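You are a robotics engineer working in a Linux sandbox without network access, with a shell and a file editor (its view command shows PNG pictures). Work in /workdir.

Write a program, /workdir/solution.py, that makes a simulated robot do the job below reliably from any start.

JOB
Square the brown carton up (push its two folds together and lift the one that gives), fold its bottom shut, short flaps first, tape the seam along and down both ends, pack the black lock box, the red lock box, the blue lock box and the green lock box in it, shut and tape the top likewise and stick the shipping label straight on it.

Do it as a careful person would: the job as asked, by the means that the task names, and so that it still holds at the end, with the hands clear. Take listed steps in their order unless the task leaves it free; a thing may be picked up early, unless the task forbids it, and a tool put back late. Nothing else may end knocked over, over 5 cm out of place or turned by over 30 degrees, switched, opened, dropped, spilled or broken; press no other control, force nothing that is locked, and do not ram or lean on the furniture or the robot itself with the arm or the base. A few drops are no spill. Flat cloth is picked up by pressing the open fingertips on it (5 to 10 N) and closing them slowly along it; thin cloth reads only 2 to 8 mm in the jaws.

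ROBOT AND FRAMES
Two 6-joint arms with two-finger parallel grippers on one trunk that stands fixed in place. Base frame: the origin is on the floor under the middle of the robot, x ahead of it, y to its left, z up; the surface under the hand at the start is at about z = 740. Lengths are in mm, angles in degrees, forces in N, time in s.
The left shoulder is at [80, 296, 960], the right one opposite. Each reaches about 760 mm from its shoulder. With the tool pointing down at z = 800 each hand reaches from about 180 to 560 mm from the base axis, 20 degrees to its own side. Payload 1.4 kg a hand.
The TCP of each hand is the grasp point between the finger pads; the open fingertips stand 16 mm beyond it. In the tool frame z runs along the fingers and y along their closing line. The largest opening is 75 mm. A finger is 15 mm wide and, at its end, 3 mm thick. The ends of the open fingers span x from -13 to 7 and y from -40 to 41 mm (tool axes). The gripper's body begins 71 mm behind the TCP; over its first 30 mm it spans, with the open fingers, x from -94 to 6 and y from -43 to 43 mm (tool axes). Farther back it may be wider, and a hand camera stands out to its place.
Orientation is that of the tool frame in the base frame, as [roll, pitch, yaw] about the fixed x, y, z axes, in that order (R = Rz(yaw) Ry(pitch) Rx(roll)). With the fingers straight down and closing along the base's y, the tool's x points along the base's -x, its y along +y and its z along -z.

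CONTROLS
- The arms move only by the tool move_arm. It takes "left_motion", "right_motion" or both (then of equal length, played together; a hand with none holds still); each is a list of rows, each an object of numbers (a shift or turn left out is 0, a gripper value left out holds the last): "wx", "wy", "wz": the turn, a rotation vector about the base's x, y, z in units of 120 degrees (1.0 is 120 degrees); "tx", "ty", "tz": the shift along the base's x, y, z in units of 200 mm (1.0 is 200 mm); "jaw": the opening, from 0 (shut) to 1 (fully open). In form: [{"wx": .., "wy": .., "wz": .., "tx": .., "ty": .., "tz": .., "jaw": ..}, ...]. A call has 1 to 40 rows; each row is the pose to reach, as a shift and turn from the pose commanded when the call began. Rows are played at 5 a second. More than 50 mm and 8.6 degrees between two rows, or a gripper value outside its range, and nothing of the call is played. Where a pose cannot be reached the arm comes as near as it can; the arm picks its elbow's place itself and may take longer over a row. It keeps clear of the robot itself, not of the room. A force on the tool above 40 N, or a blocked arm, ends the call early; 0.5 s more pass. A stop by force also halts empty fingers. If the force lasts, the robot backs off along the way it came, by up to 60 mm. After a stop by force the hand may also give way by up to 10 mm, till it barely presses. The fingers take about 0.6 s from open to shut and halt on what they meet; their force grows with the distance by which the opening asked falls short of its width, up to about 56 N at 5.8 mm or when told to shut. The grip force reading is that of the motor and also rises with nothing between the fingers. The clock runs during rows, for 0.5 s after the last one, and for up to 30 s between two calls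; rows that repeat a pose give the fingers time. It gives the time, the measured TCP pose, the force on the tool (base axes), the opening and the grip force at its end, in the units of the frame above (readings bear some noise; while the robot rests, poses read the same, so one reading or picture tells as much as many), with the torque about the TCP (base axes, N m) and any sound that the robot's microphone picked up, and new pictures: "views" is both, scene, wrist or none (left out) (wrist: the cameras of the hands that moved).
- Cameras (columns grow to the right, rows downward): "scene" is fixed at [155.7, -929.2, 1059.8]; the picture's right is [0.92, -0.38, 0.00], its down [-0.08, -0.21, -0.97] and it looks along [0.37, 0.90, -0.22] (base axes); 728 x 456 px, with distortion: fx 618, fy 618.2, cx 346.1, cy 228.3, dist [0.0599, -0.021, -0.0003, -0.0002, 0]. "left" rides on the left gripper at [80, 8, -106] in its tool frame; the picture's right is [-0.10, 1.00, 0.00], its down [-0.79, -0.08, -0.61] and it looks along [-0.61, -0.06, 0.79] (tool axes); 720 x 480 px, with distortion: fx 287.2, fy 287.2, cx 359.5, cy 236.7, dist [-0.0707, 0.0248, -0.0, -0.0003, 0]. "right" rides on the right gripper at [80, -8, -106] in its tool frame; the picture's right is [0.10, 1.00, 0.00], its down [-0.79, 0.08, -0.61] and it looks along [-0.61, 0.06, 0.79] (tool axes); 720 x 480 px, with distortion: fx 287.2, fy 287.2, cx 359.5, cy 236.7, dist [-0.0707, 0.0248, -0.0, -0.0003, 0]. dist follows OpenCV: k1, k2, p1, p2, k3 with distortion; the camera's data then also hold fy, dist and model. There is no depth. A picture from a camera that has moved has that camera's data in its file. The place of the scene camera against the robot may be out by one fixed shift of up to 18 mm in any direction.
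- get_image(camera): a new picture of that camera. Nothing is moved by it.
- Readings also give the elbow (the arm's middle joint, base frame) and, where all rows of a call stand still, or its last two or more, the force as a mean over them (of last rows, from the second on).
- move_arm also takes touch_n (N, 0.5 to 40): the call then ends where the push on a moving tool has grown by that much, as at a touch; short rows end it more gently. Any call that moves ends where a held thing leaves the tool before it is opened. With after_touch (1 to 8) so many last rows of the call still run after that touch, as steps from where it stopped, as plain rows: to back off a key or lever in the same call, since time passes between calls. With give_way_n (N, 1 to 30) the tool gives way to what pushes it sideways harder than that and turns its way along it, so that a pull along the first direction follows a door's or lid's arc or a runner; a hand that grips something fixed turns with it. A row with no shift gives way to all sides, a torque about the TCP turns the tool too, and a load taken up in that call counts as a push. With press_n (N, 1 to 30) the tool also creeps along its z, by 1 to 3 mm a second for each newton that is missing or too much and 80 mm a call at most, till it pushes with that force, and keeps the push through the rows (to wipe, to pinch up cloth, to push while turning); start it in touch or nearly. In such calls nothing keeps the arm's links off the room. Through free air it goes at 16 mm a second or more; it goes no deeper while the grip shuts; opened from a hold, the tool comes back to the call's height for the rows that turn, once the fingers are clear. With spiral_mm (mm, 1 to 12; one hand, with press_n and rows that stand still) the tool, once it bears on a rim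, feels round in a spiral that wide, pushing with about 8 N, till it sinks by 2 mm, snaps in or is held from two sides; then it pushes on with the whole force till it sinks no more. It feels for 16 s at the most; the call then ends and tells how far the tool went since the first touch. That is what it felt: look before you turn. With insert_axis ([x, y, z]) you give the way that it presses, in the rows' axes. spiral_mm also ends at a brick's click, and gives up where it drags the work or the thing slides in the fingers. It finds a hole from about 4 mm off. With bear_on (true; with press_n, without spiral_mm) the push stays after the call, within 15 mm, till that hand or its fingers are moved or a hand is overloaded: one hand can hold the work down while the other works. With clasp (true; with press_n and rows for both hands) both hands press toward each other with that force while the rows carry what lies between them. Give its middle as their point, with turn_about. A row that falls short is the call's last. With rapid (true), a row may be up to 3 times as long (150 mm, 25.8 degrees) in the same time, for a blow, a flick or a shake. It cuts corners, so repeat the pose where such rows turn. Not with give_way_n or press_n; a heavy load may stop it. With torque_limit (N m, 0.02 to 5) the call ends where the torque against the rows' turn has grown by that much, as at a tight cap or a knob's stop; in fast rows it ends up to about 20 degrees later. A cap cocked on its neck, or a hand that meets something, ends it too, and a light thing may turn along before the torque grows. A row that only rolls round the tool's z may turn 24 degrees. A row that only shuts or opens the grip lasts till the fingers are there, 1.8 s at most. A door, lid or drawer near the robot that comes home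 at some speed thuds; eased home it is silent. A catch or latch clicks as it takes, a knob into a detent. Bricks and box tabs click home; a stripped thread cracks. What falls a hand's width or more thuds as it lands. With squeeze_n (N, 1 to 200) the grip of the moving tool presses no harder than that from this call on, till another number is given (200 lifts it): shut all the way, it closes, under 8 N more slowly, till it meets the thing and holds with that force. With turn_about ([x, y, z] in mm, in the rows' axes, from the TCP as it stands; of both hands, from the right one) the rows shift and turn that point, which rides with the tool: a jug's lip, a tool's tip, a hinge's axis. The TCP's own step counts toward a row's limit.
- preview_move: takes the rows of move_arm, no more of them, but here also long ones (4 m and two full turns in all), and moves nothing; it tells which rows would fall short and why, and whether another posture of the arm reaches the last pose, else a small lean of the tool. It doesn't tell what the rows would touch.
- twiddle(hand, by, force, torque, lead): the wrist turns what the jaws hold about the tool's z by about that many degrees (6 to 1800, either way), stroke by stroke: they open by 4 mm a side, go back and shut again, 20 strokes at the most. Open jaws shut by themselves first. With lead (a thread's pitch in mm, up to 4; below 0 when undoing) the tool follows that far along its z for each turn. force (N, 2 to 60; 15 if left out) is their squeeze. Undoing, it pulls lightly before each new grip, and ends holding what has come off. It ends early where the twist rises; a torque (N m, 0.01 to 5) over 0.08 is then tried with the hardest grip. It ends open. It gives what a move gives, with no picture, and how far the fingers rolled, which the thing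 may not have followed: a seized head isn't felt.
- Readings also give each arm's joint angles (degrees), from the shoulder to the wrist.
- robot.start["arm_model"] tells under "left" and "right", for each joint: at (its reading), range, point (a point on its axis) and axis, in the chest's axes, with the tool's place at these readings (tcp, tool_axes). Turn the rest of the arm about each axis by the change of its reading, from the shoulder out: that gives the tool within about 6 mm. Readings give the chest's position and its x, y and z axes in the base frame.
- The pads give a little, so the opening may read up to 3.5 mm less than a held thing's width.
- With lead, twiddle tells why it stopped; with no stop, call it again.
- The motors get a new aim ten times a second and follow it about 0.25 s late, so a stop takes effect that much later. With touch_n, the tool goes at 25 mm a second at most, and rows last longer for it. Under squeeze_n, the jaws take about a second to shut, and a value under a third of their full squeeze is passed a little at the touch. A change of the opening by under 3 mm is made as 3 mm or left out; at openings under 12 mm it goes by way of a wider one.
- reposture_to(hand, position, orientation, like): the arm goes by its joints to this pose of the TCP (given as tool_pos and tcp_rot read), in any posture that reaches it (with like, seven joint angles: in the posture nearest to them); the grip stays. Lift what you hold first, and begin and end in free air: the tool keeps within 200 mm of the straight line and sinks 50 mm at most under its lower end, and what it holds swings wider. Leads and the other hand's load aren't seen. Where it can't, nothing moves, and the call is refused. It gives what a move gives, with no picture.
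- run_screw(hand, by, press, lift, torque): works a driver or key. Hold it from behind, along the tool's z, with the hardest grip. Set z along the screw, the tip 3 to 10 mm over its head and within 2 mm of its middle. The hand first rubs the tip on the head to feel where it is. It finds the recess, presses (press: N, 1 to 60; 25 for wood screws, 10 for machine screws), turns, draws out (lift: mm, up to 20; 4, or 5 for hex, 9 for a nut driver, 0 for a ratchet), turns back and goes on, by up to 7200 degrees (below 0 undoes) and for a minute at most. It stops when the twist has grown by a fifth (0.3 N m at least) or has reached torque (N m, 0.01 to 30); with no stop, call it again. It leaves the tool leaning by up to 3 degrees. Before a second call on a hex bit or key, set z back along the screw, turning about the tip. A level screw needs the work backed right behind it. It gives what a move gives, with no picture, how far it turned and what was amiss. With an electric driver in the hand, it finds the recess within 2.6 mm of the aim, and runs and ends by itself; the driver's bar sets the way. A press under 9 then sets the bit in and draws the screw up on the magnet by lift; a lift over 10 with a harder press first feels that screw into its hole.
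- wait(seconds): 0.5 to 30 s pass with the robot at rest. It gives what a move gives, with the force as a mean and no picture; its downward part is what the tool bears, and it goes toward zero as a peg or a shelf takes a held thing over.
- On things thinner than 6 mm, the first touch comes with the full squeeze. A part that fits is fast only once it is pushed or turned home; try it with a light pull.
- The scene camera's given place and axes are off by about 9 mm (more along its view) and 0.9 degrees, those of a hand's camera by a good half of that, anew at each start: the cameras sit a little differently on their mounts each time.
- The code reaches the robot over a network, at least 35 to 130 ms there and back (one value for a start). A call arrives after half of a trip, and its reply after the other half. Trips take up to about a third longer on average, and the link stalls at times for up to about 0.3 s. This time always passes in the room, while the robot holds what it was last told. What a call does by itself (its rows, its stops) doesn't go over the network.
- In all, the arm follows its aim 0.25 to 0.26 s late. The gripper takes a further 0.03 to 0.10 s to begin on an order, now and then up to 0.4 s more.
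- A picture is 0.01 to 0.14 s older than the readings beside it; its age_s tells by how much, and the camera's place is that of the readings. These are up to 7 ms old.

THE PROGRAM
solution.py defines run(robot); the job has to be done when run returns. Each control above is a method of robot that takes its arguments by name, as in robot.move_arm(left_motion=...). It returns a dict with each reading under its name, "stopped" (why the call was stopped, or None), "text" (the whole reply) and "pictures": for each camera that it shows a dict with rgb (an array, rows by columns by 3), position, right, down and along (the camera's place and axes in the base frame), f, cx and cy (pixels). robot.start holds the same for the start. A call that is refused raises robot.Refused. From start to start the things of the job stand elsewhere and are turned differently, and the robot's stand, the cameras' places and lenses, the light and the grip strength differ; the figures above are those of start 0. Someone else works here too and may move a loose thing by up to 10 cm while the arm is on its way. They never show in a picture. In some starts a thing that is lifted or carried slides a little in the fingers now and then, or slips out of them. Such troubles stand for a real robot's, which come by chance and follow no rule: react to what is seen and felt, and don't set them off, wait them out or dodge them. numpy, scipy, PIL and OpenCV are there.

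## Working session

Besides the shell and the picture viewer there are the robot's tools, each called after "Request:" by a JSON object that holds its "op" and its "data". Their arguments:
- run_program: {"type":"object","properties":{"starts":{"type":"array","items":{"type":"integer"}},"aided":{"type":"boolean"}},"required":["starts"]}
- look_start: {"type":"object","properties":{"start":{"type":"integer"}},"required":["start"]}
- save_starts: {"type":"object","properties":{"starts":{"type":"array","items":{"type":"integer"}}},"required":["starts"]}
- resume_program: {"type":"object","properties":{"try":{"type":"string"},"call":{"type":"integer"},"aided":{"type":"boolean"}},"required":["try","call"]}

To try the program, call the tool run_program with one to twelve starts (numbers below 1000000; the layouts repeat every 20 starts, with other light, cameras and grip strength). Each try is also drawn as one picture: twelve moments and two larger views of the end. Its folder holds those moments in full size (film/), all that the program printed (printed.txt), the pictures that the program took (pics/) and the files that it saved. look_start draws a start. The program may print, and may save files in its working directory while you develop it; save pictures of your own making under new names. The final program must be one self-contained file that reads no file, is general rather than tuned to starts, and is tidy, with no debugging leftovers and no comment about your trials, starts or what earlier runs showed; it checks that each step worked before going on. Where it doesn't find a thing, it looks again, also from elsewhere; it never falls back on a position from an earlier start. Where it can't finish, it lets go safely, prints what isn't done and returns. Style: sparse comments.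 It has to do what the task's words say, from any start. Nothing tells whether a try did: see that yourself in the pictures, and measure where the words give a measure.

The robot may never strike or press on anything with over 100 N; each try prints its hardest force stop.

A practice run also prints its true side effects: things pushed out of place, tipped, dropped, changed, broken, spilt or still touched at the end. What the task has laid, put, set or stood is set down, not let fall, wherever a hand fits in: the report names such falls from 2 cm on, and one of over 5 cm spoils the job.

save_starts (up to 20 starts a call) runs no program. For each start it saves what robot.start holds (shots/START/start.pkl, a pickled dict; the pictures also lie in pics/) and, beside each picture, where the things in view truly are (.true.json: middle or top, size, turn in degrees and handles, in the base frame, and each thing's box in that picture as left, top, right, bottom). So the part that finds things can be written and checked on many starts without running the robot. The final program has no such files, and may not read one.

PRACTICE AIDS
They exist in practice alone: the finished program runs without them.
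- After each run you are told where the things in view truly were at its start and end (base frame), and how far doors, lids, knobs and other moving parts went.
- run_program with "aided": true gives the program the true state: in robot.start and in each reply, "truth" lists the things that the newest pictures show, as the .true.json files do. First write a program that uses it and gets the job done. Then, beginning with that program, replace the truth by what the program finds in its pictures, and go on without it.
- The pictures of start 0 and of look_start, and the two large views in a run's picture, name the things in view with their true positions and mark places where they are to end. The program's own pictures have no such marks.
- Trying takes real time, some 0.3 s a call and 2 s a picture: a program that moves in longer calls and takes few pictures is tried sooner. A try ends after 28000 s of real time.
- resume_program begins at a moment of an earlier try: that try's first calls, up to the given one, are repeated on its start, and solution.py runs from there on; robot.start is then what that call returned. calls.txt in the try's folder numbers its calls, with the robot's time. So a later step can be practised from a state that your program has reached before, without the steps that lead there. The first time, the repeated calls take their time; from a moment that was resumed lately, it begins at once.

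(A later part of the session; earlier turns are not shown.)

```bash
cd /workdir/dev; cat core.py vision.py
```

```text
import numpy as np
import cv2
from scipy.optimize import least_squares
from scipy.sparse.csgraph import dijkstra
from scipy.spatial.transform import Rotation

HANDS = ('left', 'right')
X, Y, Z = np.eye(3)
norm = np.linalg.norm


def unit(v):
    return np.asarray(v, float) / norm(v, axis=-1, keepdims=True)


def turn(axis, deg=None):
    v = np.asarray(axis, float) if deg is None else unit(axis) * np.asarray(deg, float)[..., None]
    return Rotation.from_rotvec(v.reshape(-1, 3), degrees=True).as_matrix().reshape(v.shape + (3,))


def rotvec(R):
    return Rotation.from_matrix(R.reshape(-1, 3, 3)).as_rotvec(degrees=True).reshape(R.shape[:-1])


def pose(p=(0, 0, 0), R=np.eye(3)):
    p = np.asarray(p, float)
    T = np.zeros(np.broadcast_shapes(p.shape[:-1], R.shape[:-2]) + (4, 4))
    T[..., :3, :3], T[..., :3, 3], T[..., 3, 3] = R, p, 1
    return T


def inv(T):
    R = T[..., :3, :3].swapaxes(-1, -2)
    return pose(-(R @ T[..., :3, 3:])[..., 0], R)


def apply(T, pts):
    pts = np.asarray(pts, float)
    if T.ndim == 2:
        return pts @ T[:3, :3].T + T[:3, 3]
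    return (T[..., :3, :3] @ pts[..., None])[..., 0] + T[..., :3, 3]


def shifted(T, d):
    return pose(T[..., :3, 3] + d, T[..., :3, :3])


def blend(A, B, a):
    a = np.asarray(a, float)[..., None]
    return pose(A[:3, 3] * (1 - a) + B[:3, 3] * a, turn(a * rotvec(B[:3, :3] @ A[:3, :3].T)) @ A[:3, :3])


def apart(A, B):
    cos = ((A[..., :3, :3] * B[..., :3, :3]).sum((-1, -2)) - 1) / 2
    return norm(A[..., :3, 3] - B[..., :3, 3], axis=-1), np.degrees(np.arccos(np.clip(cos, -1, 1)))


def axes(z, x=None, y=None):
    z = unit(z)
    if x is not None:
        y = np.cross(z, x)
    x = unit(np.cross(y, z))
    return np.c_[x, np.cross(z, x), z]


def heading(deg):
    return np.array([np.cos(np.radians(deg)), np.sin(np.radians(deg)), 0.])


def bearing(v):
    return np.degrees(np.arctan2(v[1], v[0]))


def wrap(deg, period=360.):
    return (deg + period / 2) % period - period / 2


def combinations(*values):
    return [a.ravel() for a in np.meshgrid(*values, indexing='ij')]


DOWN = axes(-Z, x=-X)
LOW = np.array([-148., -88, 2, -88, 2, -118])
HIGH = np.array([173., 118, 175, 88, 178, 118])
SIDE = {'left': 1., 'right': -1.}
WRIST_TO_TCP = np.array([44., 0., 166.3])


def hinge(p, k, deg):
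    T = np.zeros(np.shape(deg) + (4, 4))
    i, j = (k + 1) % 3, (k + 2) % 3
    T[..., i, i] = T[..., j, j] = np.cos(np.radians(deg))
    T[..., j, i] = np.sin(np.radians(deg))
    T[..., i, j] = -T[..., j, i]
    T[..., k, k], T[..., :3, 3], T[..., 3, 3] = 1, p, 1
    return T


FLANGE = pose(R=turn(Y, 90)) @ pose(WRIST_TO_TCP)


def chain(hand, q):
    """The frames of an arm's six links and of its tool."""
    s, q = SIDE[hand], np.moveaxis(q, -1, 0)
    out = [hinge([60, 300 * s, 960], 2, -s * q[0])]
    for joint in (([20, 0, 0], 1, q[1]), ([0, 0, 264], 1, q[2] - 90), ([245, 0, 60], 1, q[3]),
                  ([74, 0, 0], 2, s * (q[4] - 90)), ([0, 0, 0], 0, -s * q[5])):
        out.append(out[-1] @ hinge(*joint))
    return out + [out[-1] @ FLANGE]


def fk(hand, q):
    return chain(hand, q)[-1]


def ik(hand, T):
    """Joint angles for a tool pose, and by how much (mm) the arm could still stretch."""
    s = SIDE[hand]
    x, y, z = np.moveaxis(apply(T, -WRIST_TO_TCP) - [60, 300 * s, 960], -1, 0)
    yaw = np.arctan2(y, x)
    L = hinge(0, 2, -np.degrees(yaw)) @ T
    side = np.arcsin(np.clip(L[..., 1, 2], -1, 1))
    pitch = np.arctan2(-L[..., 2, 2], L[..., 0, 2])
    roll = np.arctan2(L[..., 1, 0], L[..., 1, 1])
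    r, z = np.hypot(x, y) - 20 - 74 * np.cos(pitch), z + 74 * np.sin(pitch)
    d, fore = np.hypot(r, z), np.hypot(245, 60)
    spare = 264 + fore - d
    d = np.clip(d, 20, 264 + fore)
    q1 = np.arctan2(r, z) - np.arccos(np.clip((264 ** 2 + d * d - fore ** 2) / (528 * d), -1, 1))
    q2 = np.arccos(np.clip((d * d - 264 ** 2 - fore ** 2) / (528 * fore), -1, 1)) + np.arctan2(60, 245)
    q = np.degrees(np.stack([-s * yaw, q1, q2, wrap(pitch - q1 - q2 + np.pi / 2, 2 * np.pi), np.pi / 2 + s * side, -s * roll], -1))
    return q, spare


LINK_MASSES = ((1, [0, 0, 132], 1.47), (2, [122, 0, 50], .98), (3, [50, 0, 20], .47), (4, [20, 0, 0], .4),
               (5, [90, 0, 0], .5), (6, [80, 0, -106], .08))


def joint_axes(hand, frames):
    s = SIDE[hand]
    local = (-s * Z, Y, Y, Y, s * Z, -s * X)
    return np.stack([T[..., :3, :3] @ a for T, a in zip(frames, local)], -2), np.stack([T[..., :3, 3] for T in frames[:6]], -2)


def weight_torques(hand, q, load=None):
    frames = chain(hand, q)
    A, O = joint_axes(hand, frames)
    tau = 0
    for link, centre, mass in LINK_MASSES + ((load,) if load else ()):
        r = apply(frames[link], centre)[..., None, :] - O
        tau = tau + 9.81e-3 * mass * (A[..., 1] * r[..., 0] - A[..., 0] * r[..., 1]) * (np.arange(6) <= link)
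    return tau


class ArmModel:
    """Maps motor readings to true poses: joint offsets (6), camera mount (6), joint give per N m (6), base (6)."""
    MEAN = np.array([0.] * 12 + [0, .05, .05, .5, .9, 1.] + [0, -.9, 0, 0, 0, 0])
    SPREAD = np.array([3, 2, 2, 4, 3, 6] + [.5] * 3 + [3.5] * 3 + [1e-3, .04, .08, .3, .4, .3] + [.5, .5, 1e-3] + [30.] * 3)

    def __init__(self, hand):
        self.hand = hand
        self.par = self.MEAN.copy()
        self.load = None

    def base(self):
        foot = pose([60, 300 * SIDE[self.hand], 960])
        return foot @ pose(self.par[21:], turn(self.par[18:21])) @ inv(foot)

    def error(self, q):
        return self.par[:6] + self.par[12:18] * weight_torques(self.hand, q, self.load)

    def placed(self, q):
        return self.base() @ fk(self.hand, q + self.error(q))

    def true(self, read):
        return self.placed(ik(self.hand, read)[0])

    def joints(self, true):
        q = ik(self.hand, inv(self.base()) @ true)[0]
        return q - self.error(q - self.par[:6])

    def room(self, true):
        """Degrees left to the nearest joint limit; negative where the pose is out of reach."""
        q, spare = ik(self.hand, inv(self.base()) @ true)
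        q = q - self.par[:6]
        return np.min([(q - LOW).min(-1), (HIGH - q).min(-1), np.where(spare < 0, spare - 8, 99), q[..., 2] - 22], 0)

    def camera(self, read, told):
        mount = inv(read) @ told
        return self.true(read) @ mount @ pose(self.par[9:12], turn(self.par[6:9]))


TABLE = 740.


def finger_hulls(width):
    out = []
    for s in (1, -1):
        y = s * width / 2
        out.append(np.array([[x, y + s * t, z] for x, t, z in (
            (5, 0, 17), (-8, 0, 17), (5, 3, 17), (-8, 3, 17), (8, 0, -66), (8, 29, -66), (-60, 0, -60), (-60, 29, -60))]))
    return out


class View:
    """One picture with its camera's pose in the base frame."""

    def __init__(self, pic, hand=None, read=None, width=75.):
        U, _, Vt = np.linalg.svd(np.c_[pic['right'], pic['down'], pic['along']])
        self.told = pose(pic['position'], U @ Vt)
        self.T = self.told
        self.rgb = np.ascontiguousarray(pic['rgb'][..., :3])
        self.f = np.array([pic['f'], pic.get('fy', pic['f'])])
        self.c = np.array([pic['cx'], pic['cy']])
        self.dist = np.array(pic.get('dist', [0] * 5), float)
        self.hand, self.read = hand, read
        self.free = np.full(self.rgb.shape[:2], 255, np.uint8)
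        if hand:
            self.hide(read, finger_hulls(width), 7)
            self.free[355:] = 0

    def hide(self, T, hulls, margin=0):
        for pts in hulls:
            P = apply(T, pts)
            a = np.linspace(0, 1, 9)[:, None, None, None]
            u = self.project((P[:, None] * a + P[None] * (1 - a)).reshape(-1, 3))
            u = u[u[:, 0] > -5e3]
            if len(u) > 2:
                hull = cv2.convexHull(u.astype(np.int32))
                cv2.fillConvexPoly(self.free, hull, 0)
                if margin:
                    cv2.polylines(self.free, [hull], True, 0, 2 * margin)

    def project(self, P):
        Q = (np.asarray(P, float) - self.T[:3, 3]) @ self.T[:3, :3]
        x = Q[..., :2] / np.maximum(Q[..., 2:], 1)
        r2 = (x * x).sum(-1, keepdims=True)
        k = self.dist
        u = x * (1 + r2 * (k[0] + r2 * k[1])) * self.f + self.c
        u[(r2[..., 0] > (5 if self.hand else 1.3)) | (Q[..., 2] < 10)] = -1e4
        return u

    def rays(self, u):
        K = np.array([[self.f[0], 0, self.c[0]], [0, self.f[1], self.c[1]], [0, 0, 1]])
        x = cv2.undistortPointsIter(np.asarray(u, float).reshape(-1, 1, 2), K, self.dist, None, None, (3, 30, 1e-6))[:, 0]
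        return np.c_[x, np.ones(len(x))] @ self.T[:3, :3].T

    def on_level(self, u, z):
        d = self.rays(u)
        return self.T[:3, 3] + d * (z - self.T[2, 3]) / np.minimum(d[:, 2:], -1e-3)

    def sample(self, P, image=None):
        u = self.project(P).astype(np.float32)
        shape = u.shape[:-1]
        u = u.reshape(-1, shape[-1], 2)
        val = cv2.remap(self.rgb if image is None else image, u, None, cv2.INTER_LINEAR)
        return val.reshape(shape + val.shape[2:]), cv2.remap(self.free, u, None, cv2.INTER_NEAREST).reshape(shape) > 0


def level_grid(z, step, lo=(50, -700), hi=(950, 560)):
    x, y = np.meshgrid(np.arange(lo[0], hi[0], step), np.arange(hi[1], lo[1], -step))
    return np.dstack([x, y, np.full(x.shape, z)]).astype(float)


def features(view, grid, sift):
    grey, seen = view.sample(grid, cv2.cvtColor(view.rgb, cv2.COLOR_RGB2GRAY))
    grey = (255 * (grey / 255.) ** .7).astype(np.uint8)
    keys, desc = sift.detectAndCompute(grey, cv2.erode(seen.astype(np.uint8), np.ones((11, 11))))
    if len(keys) < 10:
        return None
    pt = np.array([k.pt for k in keys]) - .25
    P = grid[0, 0] + pt[:, :1] * (grid[0, 1] - grid[0, 0]) + pt[:, 1:] * (grid[1, 0] - grid[0, 0])
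    Q = apply(inv(view.T), P)
    return P, Q[:, :2] / Q[:, 2:], desc


def feature_tracks(views):
    grid, sift, matcher = level_grid(765, 1.), cv2.SIFT_create(1200, contrastThreshold=.015), cv2.BFMatcher()
    found = [features(v, grid, sift) for v in views]
    group = {}
    for i, a in enumerate(found):
        for j, b in enumerate(found[:i]):
            if a is None or b is None:
                continue
            pairs = np.array([(m.queryIdx, m.trainIdx) for m, n in matcher.knnMatch(a[2], b[2], 2)
                              if m.distance < .72 * n.distance], int).reshape(-1, 2)
            pairs = pairs[np.linalg.norm(a[0][pairs[:, 0]] - b[0][pairs[:, 1]], axis=1) < 160]
            if len(pairs) < 12:
                continue
            good = cv2.findEssentialMat(a[1][pairs[:, 0]], b[1][pairs[:, 1]], np.eye(3), cv2.RANSAC, .999, .003)[1]
            if good is None or good.sum() < 10:
                continue
            for m, n in pairs[good.ravel() > 0]:
                both = group.get((i, m), {(i, m)}) | group.get((j, n), {(j, n)})
                if len({k for k, _ in both}) == len(both):
                    group.update({k: both for k in both})
    tracks = [sorted(t) for k, t in group.items() if k == min(t) and len(t) >= 3]
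    cam = np.array([i for t in tracks for i, _ in t], int)
    point = np.array([n for n, t in enumerate(tracks) for _ in t], int)
    seen = np.array([found[i][1][k] for t in tracks for i, k in t])
    return cam, point, seen, np.array([np.mean([found[i][0][k] for i, k in t], 0) for t in tracks])


def known_levels(P, usable):
    """Heights of the points that lie on the box tops or the label, NaN for the others."""
    levels = np.array([TABLE + 36, TABLE + 75.3])
    slopes = np.radians(np.arange(-2.4, 2.5, .2))
    best = (-1, None)
    for a in slopes:
        for b in slopes:
            z = P[:, 2] - a * (P[:, 0] - 450) - b * (P[:, 1] - 100)
            off = np.abs(z[None, :, None] - np.arange(-20, 20, .7)[:, None, None] - levels)
            score = (np.exp(-off.min(2) ** 2 / 3) * usable).sum(1)
            if score.max() > best[0]:
                best = (score.max(), off[score.argmax()])
    return np.where(usable & (best[1].min(1) < 2.5), levels[best[1].argmin(1)], np.nan)


def calibrate(views, arms):
    """Bundle adjustment of the hand pictures, with the cameras tied to the arm models."""
    cam, point, seen, P = feature_tracks(views)
    if len(P) < 60:
        return None
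    n, m, k = len(views), len(P), len(ArmModel.MEAN)
    slack = np.zeros((n, 6))
    spread = np.r_[ArmModel.SPREAD, ArmModel.SPREAD, np.tile([.12] * 3 + [.6] * 3, n)]
    level = np.full(m, np.nan)
    M, G, drift = np.c_[np.zeros((6 * n, 2 * k)), np.eye(6 * n)], np.zeros((n, 3, 2 * k + 6 * n)), np.zeros((n, 3))
    share = np.array([[v.hand == h for v in views] for h in HANDS], float)
    share /= share.sum(1, keepdims=True)
    for it in range(40):
        for i, v in enumerate(views):
            arm = arms[v.hand]
            T, tip = arm.camera(v.read, v.told), arm.true(v.read)[:3, 3]
            drift[i] = tip - v.read[:3, 3]
            for j in range(k if it % 10 == 0 else 0):
                arm.par[j] += .01
                B, column = arm.camera(v.read, v.told), HANDS.index(v.hand) * k + j
                G[i, :, column] = 100 * (arm.true(v.read)[:3, 3] - tip)
                arm.par[j] -= .01
                M[6 * i:6 * i + 6, column] = 100 * np.r_[rotvec(B[:3, :3] @ T[:3, :3].T), B[:3, 3] - T[:3, 3]]
            v.T = pose(T[:3, 3] + slack[i, 3:], turn(slack[i, :3]) @ T[:3, :3])
        T = np.array([v.T for v in views])[cam]
        D = P[point] - T[:, :3, 3]
        Q = np.einsum('nij,ni->nj', T[:, :3, :3], D)
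        Q[:, 2] = np.maximum(Q[:, 2], 30)
        r = 287 * (Q[:, :2] / Q[:, 2:] - seen)
        w = 6 / (1 + (r * r).sum(1) / max(.5, 25 * .8 ** it) ** 2)
        Jq = np.zeros((len(r), 2, 3))
        Jq[:, 0, 0] = Jq[:, 1, 1] = 287 / Q[:, 2]
        Jq[:, :, 2] = -287 * Q[:, :2] / Q[:, 2:] ** 2
        Jp = Jq @ T[:, :3, :3].transpose(0, 2, 1)
        Jc = np.concatenate([np.radians(np.cross(Jp, D[:, None])), -Jp], 2)
        Wc, Wp = (w[:, None, None] * J.transpose(0, 2, 1) for J in (Jc, Jp))
        U, V, W = np.zeros((n, 6, n, 6)), np.tile(np.eye(3) * 1e-4, (m, 1, 1)), np.zeros((n, 6, m, 3))
        gc, gp = np.zeros((n, 6)), np.zeros((m, 3))
        np.add.at(U, (cam, slice(None), cam), Wc @ Jc)
        np.add.at(V, point, Wp @ Jp)
        W[cam, :, point] = Wc @ Jp
        np.add.at(gc, cam, (Wc @ r[..., None])[..., 0])
        np.add.at(gp, point, (Wp @ r[..., None])[..., 0])
        sound = np.bincount(point, np.linalg.norm(r, axis=1) < 1.2, m) >= 3
        if it == 26:
            level = known_levels(P, sound)
        dz = np.nan_to_num(P[:, 2] - level)
        wz = np.isfinite(level) / (1 + dz ** 2 / max(1, 15 * .6 ** (it - 26)) ** 2)
        V[:, 2, 2] += wz
        gp[:, 2] += wz * dz
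        V, W = np.linalg.inv(V), W.reshape(6 * n, m, 3)
        WV = np.einsum('apj,pjk->apk', W, V).reshape(6 * n, -1)
        W = W.reshape(6 * n, -1)
        H = M.T @ (U.reshape(6 * n, -1) - WV @ W.T) @ M + np.diag(spread ** -2)
        mean = np.einsum('hn,nij->hij', share, G).reshape(6, -1) / 5
        H += mean.T @ mean
        off = np.concatenate([arms[h].par - ArmModel.MEAN for h in HANDS] + [slack.ravel()])
        step = -np.linalg.solve(H, M.T @ (gc.ravel() - WV @ gp.ravel()) + off / spread ** 2 + mean.T @ (share @ drift).ravel() / 5)
        P = P - np.einsum('pjk,pk->pj', V, gp + (W.T @ M @ step).reshape(m, 3))
        for i, h in enumerate(HANDS):
            arms[h].par += step[i * k:i * k + k]
        slack += step[2 * k:].reshape(n, 6)
    good = np.linalg.norm(r, axis=1) < 1.2
    return {'points': P[sound], 'levelled': np.isfinite(level).sum(), 'per view': np.bincount(cam, good, n), 'fit': good.mean(),
            'doubt': np.sqrt(np.diag(np.linalg.inv(H)))[:2 * k].reshape(2, k), 'slack': slack}
```

```bash
cd /workdir/dev; cat space.py motion.py
```

```text
def finger_balls(width):
    rows = ((14, 2, 4.5, -4), (7, 2.5, 4, -11), (0, 3, 3.5, -17), (-10, 4.5, 2, -26), (-21, 6, .5, -35), (-39, 10, -3, -58), (-56, 12, -5, -88))
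    return np.array([[x, s * (width / 2 + r), z, r] for z, r, a, b in rows for x in np.linspace(a, b, int((a - b) / (r + 9)) + 2) for s in (1, -1)])


def hand_balls(hand, width):
    """Spheres (x, y, z, radius) that cover the gripper and its camera, in the tool frame."""
    rail = [[x, y, -76, 11] for x in np.linspace(-84, -4, 5) for y in (-33, -11, 11, 33)]
    motor = [[-44, 0, z, 30] for z in (-112, -138, -166)] + [[-84, 0, -96, 14]]
    camera = [[x, 4 * SIDE[hand], -118, 7] for x in (-5, 15, 35, 55)] + [[88, 8 * SIDE[hand], -116, 21]]
    return np.r_[finger_balls(width), rail, motor, camera]


LINK_BALLS = ((1, [[0, 0, z, 42] for z in (70, 135, 200, 264)]), (2, [[x, 0, 63, 41] for x in (50, 100, 150, 200, 240)]),
              (3, [[0, 0, 0, 42], [30, 0, 35, 39], [58, 0, 63, 39], [74, 0, 35, 30], [74, 0, 75, 30]]))


def balls(hand, T, on_tool):
    frames = chain(hand, ik(hand, T)[0])[:6] + [T]
    parts = [(frames[link][..., None, :, :], np.array(b, float)) for link, b in LINK_BALLS + ((6, on_tool),)]
    return np.concatenate([apply(F, b[:, :3]) for F, b in parts], -2), np.concatenate([b[:, 3] for F, b in parts])


def block(T, lo, hi):
    lo, hi = np.array(lo, float), np.array(hi, float)
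    return T @ pose((lo + hi) / 2), (hi - lo) / 2


def block_gap(P, r, frame, half):
    d = np.abs(apply(inv(frame), P)) - half
    return (norm(np.maximum(d, 0), axis=-1) + np.minimum(d.max(-1), 0) - r).min(-1)


def ball_gap(P, r, Q, s):
    d = (P * P).sum(-1)[..., None] + (Q * Q).sum(-1)[..., None, :] - 2 * P @ Q.swapaxes(-1, -2)
    return (np.sqrt(np.maximum(d, 0)) - r[:, None] - s).min((-1, -2))


FURNITURE = {'table': block(pose(), [-500, -1500, 0], [1500, 1500, TABLE]),
             'platform': block(pose(), [-200, -420, 0], [145, 420, 905]),
             'trunk': block(pose(), [-200, -200, 900], [30, 200, 1500]),
             'left foot': block(pose([60, 300, 900]), [-55, -55, 0], [55, 55, 100]),
             'right foot': block(pose([60, -300, 900]), [-55, -55, 0], [55, 55, 100])}


STIFFNESS = np.array([80., 80, 80, 10, 10, 10])
STICTION = np.array([.25, .7, .6, .65, .6, .45])
TIP = np.array([-1.5, 0, 16.5])


class Failed(Exception):
    pass


def facing(yaw=0, tilt=0, side=0, roll=0):
    """Tool axes: fingers down, tilted forward, swung to the left, rolled, and all that turned about the vertical."""
    return turn(Z, yaw) @ turn(X, side) @ turn(-Y, tilt) @ DOWN @ turn(Z, roll)


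def tip_at(p, R, point=TIP):
    return pose(p, R) @ pose(-np.asarray(point, float))


class Arm(ArmModel):
    """An arm's wanted joints, with the leads that make up for joint friction and for the force to be exerted."""

    def __init__(self, hand, read):
        super().__init__(hand)
        self.read = self.aim = read
        self.q = ik(hand, read)[0]
        self.lead, self.push, self.point = np.zeros(6), np.zeros(3), TIP
        self.width, self.held = 75., np.zeros((0, 4))

    @property
    def now(self):
        q = ik(self.hand, self.read)[0]
        return self.placed(q - self.par[12:18] * (self.lever(q) @ self.push))

    @property
    def goal(self):
        return self.placed(self.q)

    @property
    def tip(self):
        return apply(self.now, self.point)

    def balls(self, T, width=None):
        return balls(self.hand, T, np.r_[hand_balls(self.hand, self.width if width is None else width), self.held])

    def lever(self, q):
        frames = chain(self.hand, q)
        A, O = joint_axes(self.hand, frames)
        return np.cross(A, apply(frames[6], self.point) - O) / 1000

    def borne(self, q):
        return weight_torques(self.hand, q) - weight_torques(self.hand, q, self.load) if self.load else 0

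    def step(self, q, push):
        self.lead = np.clip(self.lead + 2 * (q - self.q), -.8 * STICTION, .8 * STICTION)
        self.q, self.push = q, push
        torque = self.lever(q) @ push
        ahead = np.degrees((torque + self.borne(q)) / STIFFNESS) + self.par[12:18] * torque
        return fk(self.hand, np.clip(q + self.lead + ahead, LOW, HIGH))

    def exerted(self):
        """The force on the surroundings, from how far the joints trail their aim."""
        q = ik(self.hand, self.read)[0]
        torque = STIFFNESS * np.radians(ik(self.hand, self.aim)[0] - q - self.lead) - self.borne(q)
        w = 1 / (STIFFNESS * np.radians(STICTION))
        return np.linalg.lstsq(self.lever(q) * w[:, None], torque * w, rcond=None)[0]

    def rest(self):
        self.aim, self.q = self.read, ik(self.hand, self.read)[0]
        self.lead, self.push = np.zeros(6), np.zeros(3)

    def within_reach(self, T):
        room = self.room(T)
        if room.min() < 0:
            raise Failed(f'the {self.hand} hand cannot reach {T[room.argmin(), :3, 3].round()}')
        return self.joints(T)


class Body:
    """Both arms, moved in the true base frame."""

    def __init__(self, robot):
        self.robot, self.reply = robot, robot.start
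        self.arms = {h: Arm(h, self.reading(h)) for h in HANDS}
        self.left, self.right = self.arms['left'], self.arms['right']
        self.blocks = dict(FURNITURE)

    def reading(self, h):
        return pose(self.reply[h + '_tool_pos'], Rotation.from_euler('xyz', self.reply[h + '_tcp_rot'], degrees=True).as_matrix())

    def take(self, reply):
        self.reply = reply
        for h, arm in self.arms.items():
            arm.read, arm.width = self.reading(h), reply[h + '_gripper_width']

    def view(self, h):
        arm = self.arms[h]
        view = View(self.reply['pictures'][h], h, arm.read, arm.width)
        view.T = arm.camera(view.read, view.told)
        return view

    def other(self, h):
        return self.right if h == 'left' else self.left

    def arm_gap(self, left, right, widths=(None, None)):
        """Room between the arms, both as they truly stand and as the robot's own guard reckons."""
        pairs = list(zip((self.left, self.right), (left, right), widths))
        true = [arm.balls(T, w) for arm, T, w in pairs]
        read = [arm.balls(fk(arm.hand, arm.joints(T)), w) for arm, T, w in pairs]
        return np.minimum(ball_gap(*true[0], *true[1]), ball_gap(*read[0], *read[1]) - 10)

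    def clearance(self, h, T, skip=(), width=None, alone=False):
        P, r = self.arms[h].balls(T, width)
        gaps = [block_gap(P[..., 4:, :], r[4:], *b) for name, b in self.blocks.items() if not name.startswith(skip)]
        gaps.append(ball_gap(P[..., :4, :], r[:4], P[..., 9:, :], r[9:]) + 10)
        if not alone:
            gaps.append(ball_gap(P, r, *self.other(h).balls(self.other(h).goal)) - 15)
        return np.min(gaps, 0)

    def play(self, paths, jaw=None, push=None, hold=0, views=None, **options):
        n = max(len(p) for p in paths.values())
        aims = {}
        for h, path in paths.items():
            arm = self.arms[h]
            before, after = arm.push, np.asarray((push or {}).get(h, arm.push), float)
            aims[h] = [arm.step(path[min(i, len(path) - 1)], before + (after - before) * min(1, (i + 1) / n)) for i in range(n + hold)]
        rows, last = [], {h: self.arms[h].aim for h in paths}
        for i in range(n + hold):
            parts = int(max(max(np.array(apart(last[h], aims[h][i])) / [49, 8.4]) for h in paths)) + 1
            rows += [{h: blend(last[h], aims[h][i], (k + 1) / parts) for h in paths} for k in range(parts)]
            last = rows[-1]
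        for k in range(0, len(rows), 40):
            args = dict(options, views=views) if views and k + 40 >= len(rows) else dict(options)
            for h in paths:
                arm, args[h + '_motion'] = self.arms[h], []
                A = arm.aim
                for row in rows[k:k + 40]:
                    arm.aim = T = row[h]
                    v = np.r_[rotvec(T[:3, :3] @ A[:3, :3].T) / 120, (T[:3, 3] - A[:3, 3]) / 200]
                    args[h + '_motion'].append(dict(zip(('wx', 'wy', 'wz', 'tx', 'ty', 'tz'), map(float, v))))
                    if h in (jaw or {}):
                        args[h + '_motion'][-1]['jaw'] = float(np.clip(jaw[h] / 75, 0, 1))
            self.take(self.robot.move_arm(**args))
            if self.reply['stopped'] or any('out of reach' in key for key in self.reply):
                for h in paths:
                    self.arms[h].rest()
                return False
        return True

    def go(self, left=None, right=None, speed=150., spin=38., **options):
        """Straight moves through the given poses; two hands keep step with each other."""
        goals = {h: np.concatenate([[self.arms[h].goal], np.reshape(g, (-1, 4, 4))]) for h, g in zip(HANDS, (left, right)) if g is not None}
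        steps = [apart(g[:-1], g[1:]) for g in goals.values()]
        times = np.r_[0, np.cumsum(np.max([np.maximum(d / speed, a / spin) for d, a in steps], 0) + 1e-4)]
        at = np.interp(np.linspace(0, times[-1], int(5 * times[-1]) + 2)[1:], times, np.arange(len(times)))
        index = np.minimum(at.astype(int), len(times) - 2)
        return self.play({h: self.arms[h].within_reach(np.array([blend(g[i], g[i + 1], a - i) for i, a in zip(index, at)]))
                          for h, g in goals.items()}, **options)

    def stay(self, *hands, **options):
        return self.play({h: [self.arms[h].q] for h in hands}, **options)

    def between(self, h, a, b, speed=230., spin=40.):
        T = fk(h, np.linspace(a, b, 11))
        d, turned = apart(T[:-1], T[1:])
        return np.linspace(a, b, int(50 * max(d.max() / speed, turned.max() / spin)) + 2)[1:]

    def route(self, h, goal, skip=(), width=None):
        for margin in (22, 12, 5):
            path = self.search(h, goal, skip, width, margin)
            if path is not None:
                return path
        raise Failed(f'no free way for the {h} hand to {goal[:3, 3].round()}')

    def search(self, h, goal, skip, width, margin):
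        """A free way in joint space: the shortest path through a random road map, checked edge by edge."""
        arm, rng = self.arms[h], np.random.default_rng(margin)
        ends = np.array([arm.goal, goal])
        a, b = arm.q, arm.within_reach(ends[1:])[0]
        clear = lambda q: self.clearance(h, arm.placed(q), skip, width)
        need = min(margin, clear(np.array([a, b])).min() - 3)
        if clear(self.between(h, a, b, 80, 20)).min() >= need:
            return self.between(h, a, b)
        near = np.concatenate([shifted(ends, up * Z - back * ends[:, :3, 2]) for up in (0, 40, 100, 180) for back in (0, 60)])[2:]
        loose = a + (b - a) * rng.random((250, 1)) + rng.normal(0, 1, (250, 6)) * rng.uniform(5, 35, (250, 1))
        nodes = np.r_[arm.joints(near[arm.room(near) > 0]), loose[((loose > LOW + 5) & (loose < HIGH - 8)).all(1) & (loose[:, 2] > 25)]]
        nodes = np.r_[[a, b], nodes[clear(nodes) > need]]
        cost = norm((nodes[:, None] - nodes) * [2, 2, 1.5, 1, 1, .7], axis=-1) + 12
        checked = set()
        for attempt in range(250):
            before = dijkstra(cost, indices=1, return_predecessors=True)[1]
            if before[0] < 0:
                break
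            path = [0]
            while path[-1] != 1:
                path.append(before[path[-1]])
            for i, j in zip(path, path[1:]):
                if (i, j) not in checked and clear(self.between(h, nodes[i], nodes[j], 80, 20)).min() < need:
                    cost[i, j] = cost[j, i] = 0
                    break
                checked.add((i, j))
            else:
                return np.concatenate([self.between(h, nodes[i], nodes[j]) for i, j in zip(path, path[1:])])
        return None

    def travel(self, left=None, right=None, skip=(), **options):
        """Free moves round all known things; both hands at once where their ways stay apart."""
        goals = {h: g for h, g in zip(HANDS, (left, right)) if g is not None}
        widths = {h: max(self.arms[h].width, options.get('jaw', {}).get(h, 0)) for h in goals}
        if len(goals) == 1:
            return self.play({h: self.route(h, g, skip, widths[h]) for h, g in goals.items()}, **options)
        first = max(HANDS, key=lambda h: self.clearance(h, goals[h], skip))
        second, arm = self.other(first).hand, self.arms[first]
        paths, q = {first: self.route(first, goals[first], skip, widths[first])}, arm.q
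        try:
            arm.q = paths[first][-1]
            paths[second] = self.route(second, goals[second], skip, widths[second])
        finally:
            arm.q = q
        for delay in range(0, len(paths[first]) + 4, 4):
            both = {first: paths[first], second: np.r_[np.tile(self.arms[second].q, (delay, 1)), paths[second]]}
            rows = np.arange(max(map(len, both.values())))
            gap = self.arm_gap(*[self.arms[h].placed(both[h][np.minimum(rows, len(both[h]) - 1)]) for h in HANDS])
            if gap.min() >= min(25, gap[0], gap[-1]) - 2:
                break
        return self.play(both, **options)
```

```bash
cd /workdir/dev; cat job.py rig.py e10.py build.sh dry.py last.sh
```

```text
LONG, WIDE, TALL, FLAP = 223.5, 153.5, 91., 75.


def carton_pose(x, y, yaw, rolled):
    """The middle of the carton's walls (z toward its top) when it has been tipped forward by 0, 90, 180 or 270 degrees."""
    height = {0: TALL / 2 + 2, 90: WIDE / 2, 180: TALL / 2 + FLAP, 270: WIDE / 2}[rolled % 360]
    return pose([x, y, TABLE + height], turn(Z, yaw) @ turn(Y, rolled))


LOOKS = ((330, 330, 1010, 0, 12, 0), (300, 400, 1000, 40, 15, 0), (330, 300, 980, -50, 20, 0), (400, 330, 940, -75, 40, 0),
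         (430, 200, 980, -20, 30, -25), (380, 60, 960, -30, 20, 10), (420, 120, 960, 35, 25, 0), (320, 120, 1030, -10, 30, 0),
         (330, 240, 920, 0, 25, -30))


class Job(Body):
    def survey(self):
        """Pictures of the table from many sides, which also tell how the arms truly stand."""
        views = [self.view(h) for h in HANDS]
        for i in range(len(LOOKS)):
            paths = {}
            for h, k in (('right', i), ('left', (i + 5) % len(LOOKS))):
                x, y, z, yaw, tilt, side = LOOKS[k]
                s = SIDE[h]
                paths[h] = self.between(h, self.arms[h].q, ik(h, pose([x, y * s, z], facing(yaw * s, tilt, side * s)))[0])
            self.play(paths, hold=2, jaw={h: 0 for h in HANDS}, views='wrist')
            views += [self.view(h) for h in HANDS]
        self.fit = calibrate(views, self.arms)
        return views

    def square(self, C):
        """C: the flat carton's lower long wall, x toward the top flaps, y toward the fold at its end."""
        self.blocks['carton'] = block(C, [-122, -262, 0], [122, 112, 13])
        tilt, side, roll, y = combinations([28, 36, 45], np.arange(-50, 31, 10), [90, -90], [10, 40, 70, 95])
        way = np.array([[-135, 0, 40], [-135, 0, 6], [-116, 0, 6], [-114, 0, 3]])
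        pins = C @ tip_at(way + y[:, None, None] * Y, facing(0, tilt, side, roll)[:, None])
        i, score = self.best('left', pins, ('carton', 'table'), 0, 4 * (roll > 0) - tilt / 10 - np.abs(side + 15) / 8 - np.abs(y - 40) / 30)
        print('pin', tilt[i], side[i], roll[i], y[i], score)
        if score < 0:
            raise Failed('no room to hold the flat carton down')
        pin = pins[i]

        def on_wall(angle, x, R):
            angle = np.asarray(angle, float)
            c, s = np.cos(np.radians(angle)), np.sin(np.radians(angle))
            r, out = np.interp(angle, [0, 45, 90, 110], [154.5, 149, 142, 138]), np.interp(angle, [0, 6, 45, 90], [1, 6, 7, 6])
            p = np.stack([0 * c, -109.5 - r * c - out * s, 4 + r * s - out * c], -1)
            return C @ tip_at(p + x * X, turn(X, np.interp(angle, [20, 90], [0, 10])) @ R)

        self.travel(left=pin[0], jaw={'left': 0})
        self.go(left=pin[1], speed=60)
        self.go(left=pin[2], speed=25)
        self.go(left=pin[3], speed=5, push={'left': -12 * Z})
        tilt, side, yaw, x = combinations([-10, 0, 10, 20, 30, 40], [3, 10], [-30, -15, 0, 15, 30], [-30, -15, 0, 15, 30])
        R = facing(yaw, tilt, side)
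        arcs = on_wall([0, 10, 30, 60, 90, 115, 135], x[:, None, None], R[:, None])
        i, score = self.best('right', arcs, ('carton', 'table'), 0, -np.abs(yaw) / 6 - np.abs(tilt - 10) / 12 - np.abs(x + 15) / 20, False)
        print('lift', tilt[i], side[i], yaw[i], x[i], score)
        if score < 0:
            raise Failed('no room to lift the fold of the carton')
        at = lambda *angles: on_wall(angles, x[i], R[i])
        start = shifted(at(0)[0], -6 * C[:3, 1])
        self.travel(right=shifted(start, 65 * Z), jaw={'right': 0})
        self.go(right=start, speed=60)
        self.go(right=at(0), speed=10, push={'right': 4 * unit(pin[3, :3, 3] * [1, 1, 0] - start[:3, 3] * [1, 1, 0])})
        self.go(right=at(6, 12, 20, 30), speed=35)
        self.go(right=at(40, 50, 60), speed=60, push={'right': C[:3, 1]})
        self.state()
        top, low = 133, 60
        for attempt in range(5):
            self.go(right=at(*np.linspace(low, top, 8)[1:]), speed=110, hold=25, push={'right': -Z})
            self.state()
            low = 62
            self.go(right=at(*np.linspace(top, low, 8)[1:]), speed=70, hold=2, push={'right': 0 * Z})
            self.state()
            angle = self.wall_angle()
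            if angle > 87:
                break
            top = min(top + (90 - angle) * .5, 145)
        self.go(left=shifted(pin[3], -70 * pin[3, :3, 2]), right=shifted(self.right.goal, 40 * Z), push={'left': 0 * Z})
        self.put_carton(carton_pose(*C[:2, 3], bearing(C[:3, 0]), 90))

    def put_carton(self, K, top=FLAP, bottom=FLAP):
        self.carton = K
        self.blocks['carton'] = block(K, [-WIDE / 2, -LONG / 2, -TALL / 2 - bottom], [WIDE / 2, LONG / 2, TALL / 2 + top])

    def best(self, h, T, skip=(), width=None, bonus=0., alone=True):
        """Of the tool paths T[i], the index and score of the one with most room to joint limits and to things."""
        room = self.arms[h].room(T).min(1)
        score = np.where(room > 2, np.minimum(room, 15), -999.)
        for i in np.argsort(-score - bonus)[:300]:
            if score[i] > 0:
                jump = np.abs(np.diff(ik(h, T[i])[0], axis=0)).max(initial=0)
                score[i] = min(score[i], self.clearance(h, T[i], skip, width, alone).min()) + 1000 - 99 * (jump > 45)
        score = score - 1000
        i = np.argmax(score + bonus)
        return i, score[i]

    def clasp_hold(self, h, path, spot):
        """How two fingertips best bear on an end wall all along the carton's path."""
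        lean, pitch = combinations([-70, -60, 47, 55, 65], np.arange(0, 360, 5.))
        s = SIDE[h]
        R = turn(Y, pitch) @ turn(-s * X, np.abs(lean)) @ axes(-Z, x=-s * Y) @ turn(Z, 180 * (lean < 0))
        holds = tip_at(spot + s * Y * LONG / 2, R, np.where(lean[:, None] > 0, [6.5, 0, 16.5], [-6, 0, 16.5]))
        i, score = self.best(h, path @ holds[:, None], 'carton', 36)
        print(h, lean[i], pitch[i], score)
        return holds[i], score

    def carry(self, goal, spot=(0, 0, 0), top=FLAP, bottom=FLAP):
        """Lifts the carton between the fingertips of both hands and sets it down in a new pose."""
        self.put_carton(self.carton, top, bottom)
        frame, half = self.blocks['carton']
        corners = apply(inv(self.carton) @ frame, np.transpose(combinations(*[[-1, 1]] * 3)) * half)
        path = blend(self.carton, goal, np.linspace(0, 1, 13))
        path = shifted(path, (TABLE + 12 - apply(path[:, None], corners)[..., 2].min(1))[:, None] * Z)
        path = np.r_[[self.carton], path, [goal]]
        holds = {}
        for h in HANDS:
            holds[h], score = self.clasp_hold(h, path, np.array(spot))
            if score < 0:
                raise Failed('no hold to carry the carton by')
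            self.arms[h].point = np.array([-6, 0, 16.5])
        at = lambda K, out=0.: {h: K @ shifted(holds[h], out * SIDE[h] * Y) for h in HANDS}
        inward = lambda K, force: {h: -force * SIDE[h] * K[:3, 1] for h in HANDS}
        self.travel(**at(path[0], 25), jaw={h: 36 for h in HANDS})
        self.go(**at(path[0], 0), speed=25)
        self.go(**at(path[0], -1), speed=1, push=inward(path[0], 4), hold=2)
        self.go(**at(path[1:-1], -1), speed=80, spin=22, push=inward(goal, 4))
        self.go(**at(shifted(goal, -2 * Z), -1), speed=20, hold=2)
        self.go(**at(goal, 1), speed=2, push=inward(goal, 0))
        self.go(**at(goal, 25), speed=60)
        self.put_carton(goal, top, bottom)


import pickle, time, copy, threading, os
np.set_printoptions(precision=1, suppress=True, linewidth=200)
_out = open('out.txt', 'a', buffering=1)
_print = print
LIMIT = [400]


def _watch():
    while time.process_time() < LIMIT[0]:
        time.sleep(5)
    _print('watchdog', flush=True)
    os._exit(3)


threading.Thread(target=_watch, daemon=True).start()


def print(*a, **k):
    _print(*a, file=_out)


class Dev:
    """Logging and resuming."""
    quiet = False

    def resume(self, src=None, cal=None):
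        self.log, self.shots = [], {}
        if src and os.path.exists(f'/workdir/runs/{src}/log2.pkl'):
            self.log = [l for l in pickle.load(open(f'/workdir/runs/{src}/log2.pkl', 'rb')) if l['reply']['time'] <= self.reply['time'] + .01]
            for h in HANDS:
                self.arms[h].__dict__.update(copy.deepcopy(self.log[-1]['arms'][h]))
            self.__dict__.update(copy.deepcopy(self.log[-1].get('memo', {})))
            self.count = self.log[-1]['n']
        elif src:
            old = [l for l in pickle.load(open(f'/workdir/runs/{src}/log.pkl', 'rb')) if l[2]['time'] <= self.reply['time'] + .01]
            self.count = old[-1][0]
            for h in HANDS:
                arm = self.arms[h]
                arm.aim = old[-1][1][h]
                arm.lead = ik(h, arm.aim)[0] - arm.q
        else:
            self.count = 0
        if cal:
            for h, p in pickle.load(open(f'/workdir/dev/{cal}.pkl', 'rb')).items():
                self.arms[h].par = p
        Body.take(self, self.reply)
        self.t0 = time.time()
        print('resumed', self.count, self.reply['time'])
        return self

    def take(self, reply):
        before = {h: self.arms[h].read for h in HANDS}
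        Body.take(self, reply)
        self.count += 1
        self.__dict__.setdefault('seen', {}).update({t['name']: t for t in reply.get('truth', [])})
        extra = [k + ': ' + str(v) for k, v in reply.items() if v and not any(s in k for s in (
            'tool_pos', 'tcp_rot', 'force', 'torque', 'width', 'joint', 'elbow', 'chest', 'text', 'time', 'truth', 'pictures'))]
        s = f"#{self.count} t={reply['time']} ({time.time() - self.t0:.0f})"
        for h, a in self.arms.items():
            if apart(before[h], a.read)[0] > .25 or np.any(a.push):
                p = apply(a.now, a.point)
                s += f" | {h[0]} {p} err {p - apply(a.goal, a.point)} F {a.exerted()} w {a.width}"
        if not self.quiet or extra:
            print(s, *extra)
        memo = {k: v for k, v in self.__dict__.items() if k in getattr(self, 'MEMO', ())}
        self.log.append({'n': self.count, 'arms': {h: copy.deepcopy(a.__dict__) for h, a in self.arms.items()}, 'memo': copy.deepcopy(memo),
                         'reply': {k: v for k, v in reply.items() if k not in ('pictures', 'text')}})
        for h in reply.get('pictures') or {}:
            if h in HANDS:
                self.shots[self.count, h] = {k: v for k, v in self.view(h).__dict__.items() if k not in ('rgb', 'free')} | {'width': self.arms[h].width}
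                cv2.imwrite(f'c{self.count:03d}_{h}.png', reply['pictures'][h]['rgb'][..., 2::-1])
            else:
                cv2.imwrite(f'c{self.count:03d}_{h}.png', reply['pictures'][h]['rgb'][..., 2::-1])

    def save(self):
        pickle.dump(self.log, open('log2.pkl', 'wb'))
        pickle.dump(self.shots, open('shots.pkl', 'wb'))

    def truth(self):
        return {t['name'].replace('brown carton ', ''): t for t in self.reply.get('truth', [])}

    def state(self):
        T = self.truth()
        c = T.get('brown carton')
        print('    ', c and (c['centre'], c['yaw'], c['tilt']), *[''.join(w[0] for w in k.split()[:2]) + '=' + str(t['now']) for k, t in sorted(T.items()) if 'now' in t])


def looking(hand, eye, at, up=None):
    """Tool pose that puts the camera at eye, looking at a point, with the picture's top toward up."""
    s = SIDE[hand]
    mount = pose([80, 8 * s, -106], axes([-.61, -.06 * s, .79], x=[-.1 * s, 1, 0]))
    d = unit(np.subtract(at, eye))
    up = np.array([60, 300 * s, 0]) - np.multiply(eye, [1, 1, 0]) - 300 * Z if up is None else np.asarray(up, float)
    return pose(eye, axes(d, y=-up)) @ inv(mount)


class Rig(Dev, Job):
    MEMO = ('carton', 'blocks', 'gun', 'boxes', 'label', 'notes', 'start')

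    def things(self, start):
        T = pickle.load(open('/workdir/dev/layouts.pkl', 'rb'))[start % 20] if start is not None else self.seen
        for n, t in T.items():
            F = pose([*t['centre'][:2], TABLE], turn(Z, t['yaw'])) if 'yaw' in t and 'centre' in t else None
            if 'lock box' in n and 'goal' not in n:
                self.blocks[n] = block(F, [-48, -28, 0], [48, 28, 36])
            elif 'leaflet' in n:
                self.blocks['leaflet'] = block(F, [-t['size'][0] / 2, -t['size'][1] / 2, 0], [t['size'][0] / 2, t['size'][1] / 2, 270])
            elif 'shipping label' in n and 'goal' not in n:
                self.blocks['feeder'] = block(F, [-60, -57, 0], [60, 96, 77])
            elif 'gun' in n:
                self.gun = F
                self.blocks['gun roll'] = block(F, [-19, -47, 0], [89, 61, 58])
                self.blocks['gun handle'] = block(F, [-153, -31, 0], [0, -7, 48])
                self.blocks['gun head'] = block(F, [60, -64, 0], [154, -20, 58])

    def wall_angle(self):
        return 180 - self.truth()['back wall']['now']

    def flat_frame(self):
        t = self.truth()['brown carton']
        return pose([*t['centre'][:2], TABLE], turn(Z, t['yaw'] + 90))

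    def carton_truth(self):
        T = self.truth()
        print('   K', *[f"{''.join(w[0] for w in k.split())}={t['now']:.0f}@{np.array(t['pivot'], int)}" for k, t in sorted(T.items()) if 'now' in t], T.get('brown carton', {}).get('centre'))



def run(robot):
    g = Rig(robot).resume(*SRC)
    try:
        main(g)
    except Failed as e:
        print('FAILED', e)
    finally:
        g.save()


SRC = (None, None)


def main(g):
    g.quiet = True
    views = g.survey()
    pickle.dump([v.__dict__ for v in views], open('views.pkl', 'wb'))
    pickle.dump(g.seen, open('seen.pkl', 'wb'))
    print(g.fit['fit'], len(g.fit['points']), g.fit['per view'], sorted(k for k in g.seen if 'carton' not in k))
    g.stay('left', 'right')
#!/bin/bash
cd /workdir/dev; cat core.py vision.py space.py motion.py job.py rig.py "$@" > ../solution.py; python3 -m py_compile ../solution.py
# dry run of an experiment against a perfect robot: prints reach failures
import os, sys
os.makedirs('/tmp/dry', exist_ok=True); os.chdir('/tmp/dry')
open('out.txt','w').close()
exec(open('/workdir/solution.py').read())
class Fake:
    Refused = Exception
    def __init__(s):
        src = SRC[0]; n = int(sys.argv[1])
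        if os.path.exists(f'/workdir/runs/{src}/log2.pkl'):
            l = [l for l in pickle.load(open(f'/workdir/runs/{src}/log2.pkl','rb')) if l['n']==n][0]; s.start = dict(l['reply']); s.aim = {h: l['arms'][h]['aim'] for h in HANDS}
        else:
            l = [l for l in pickle.load(open(f'/workdir/runs/{src}/log.pkl','rb')) if l[0]==n][0]; s.start = dict(l[2]); s.aim = dict(l[1])
        s.r = dict(s.start)
    def move_arm(s, **a):
        r = dict(s.r); r.pop('pictures', None)
        for h in HANDS:
            if h+'_motion' in a:
                row = a[h+'_motion'][-1]; A = s.aim[h]
                s.aim[h] = pose(A[:3,3]+200*np.array([row['tx'],row['ty'],row['tz']]), turn(120*np.array([row['wx'],row['wy'],row['wz']]))@A[:3,:3])
                T = fk(h, G[0].arms[h].q)
                r[h+'_tool_pos'] = list(T[:3,3]); r[h+'_tcp_rot'] = list(Rotation.from_matrix(T[:3,:3]).as_euler('xyz', degrees=True))
                n = len(a[h+'_motion'])
        r['time'] = round(r['time']+n*.2+.6,1); r['stopped']=None
        s.r = r
        return r
G=[None]
g = G[0] = Rig(Fake()).resume(*SRC)
try: main(g)
except Failed as e: print('FAILED', e)
except Exception as e:
    import traceback; print(traceback.format_exc()[-600:])
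L=open('out.txt').read().splitlines()
_print('\n'.join(l[:170] for l in (L if len(sys.argv)>2 else [l for l in L if not l.startswith(('#','     '))][-25:]+L[-2:])), flush=True)
os._exit(0)
#!/bin/bash
# last.sh cols scale cam [crop]: montage of the last run's pictures and its log
cd /workdir; R=$(ls -dt runs/*/ | head -1); echo $R; cat $R/out.txt | cut -c1-250; tail -n 8 $R/printed.txt | cut -c1-300
F=$(ls $R/c[0-9]*${3:-}.png 2>/dev/null | sed "s/\$/${4:-}/"); [ -n "$F" ] && python3 dev/mont.py v/m.png ${1:-3} ${2:-0.66} $F; true
```

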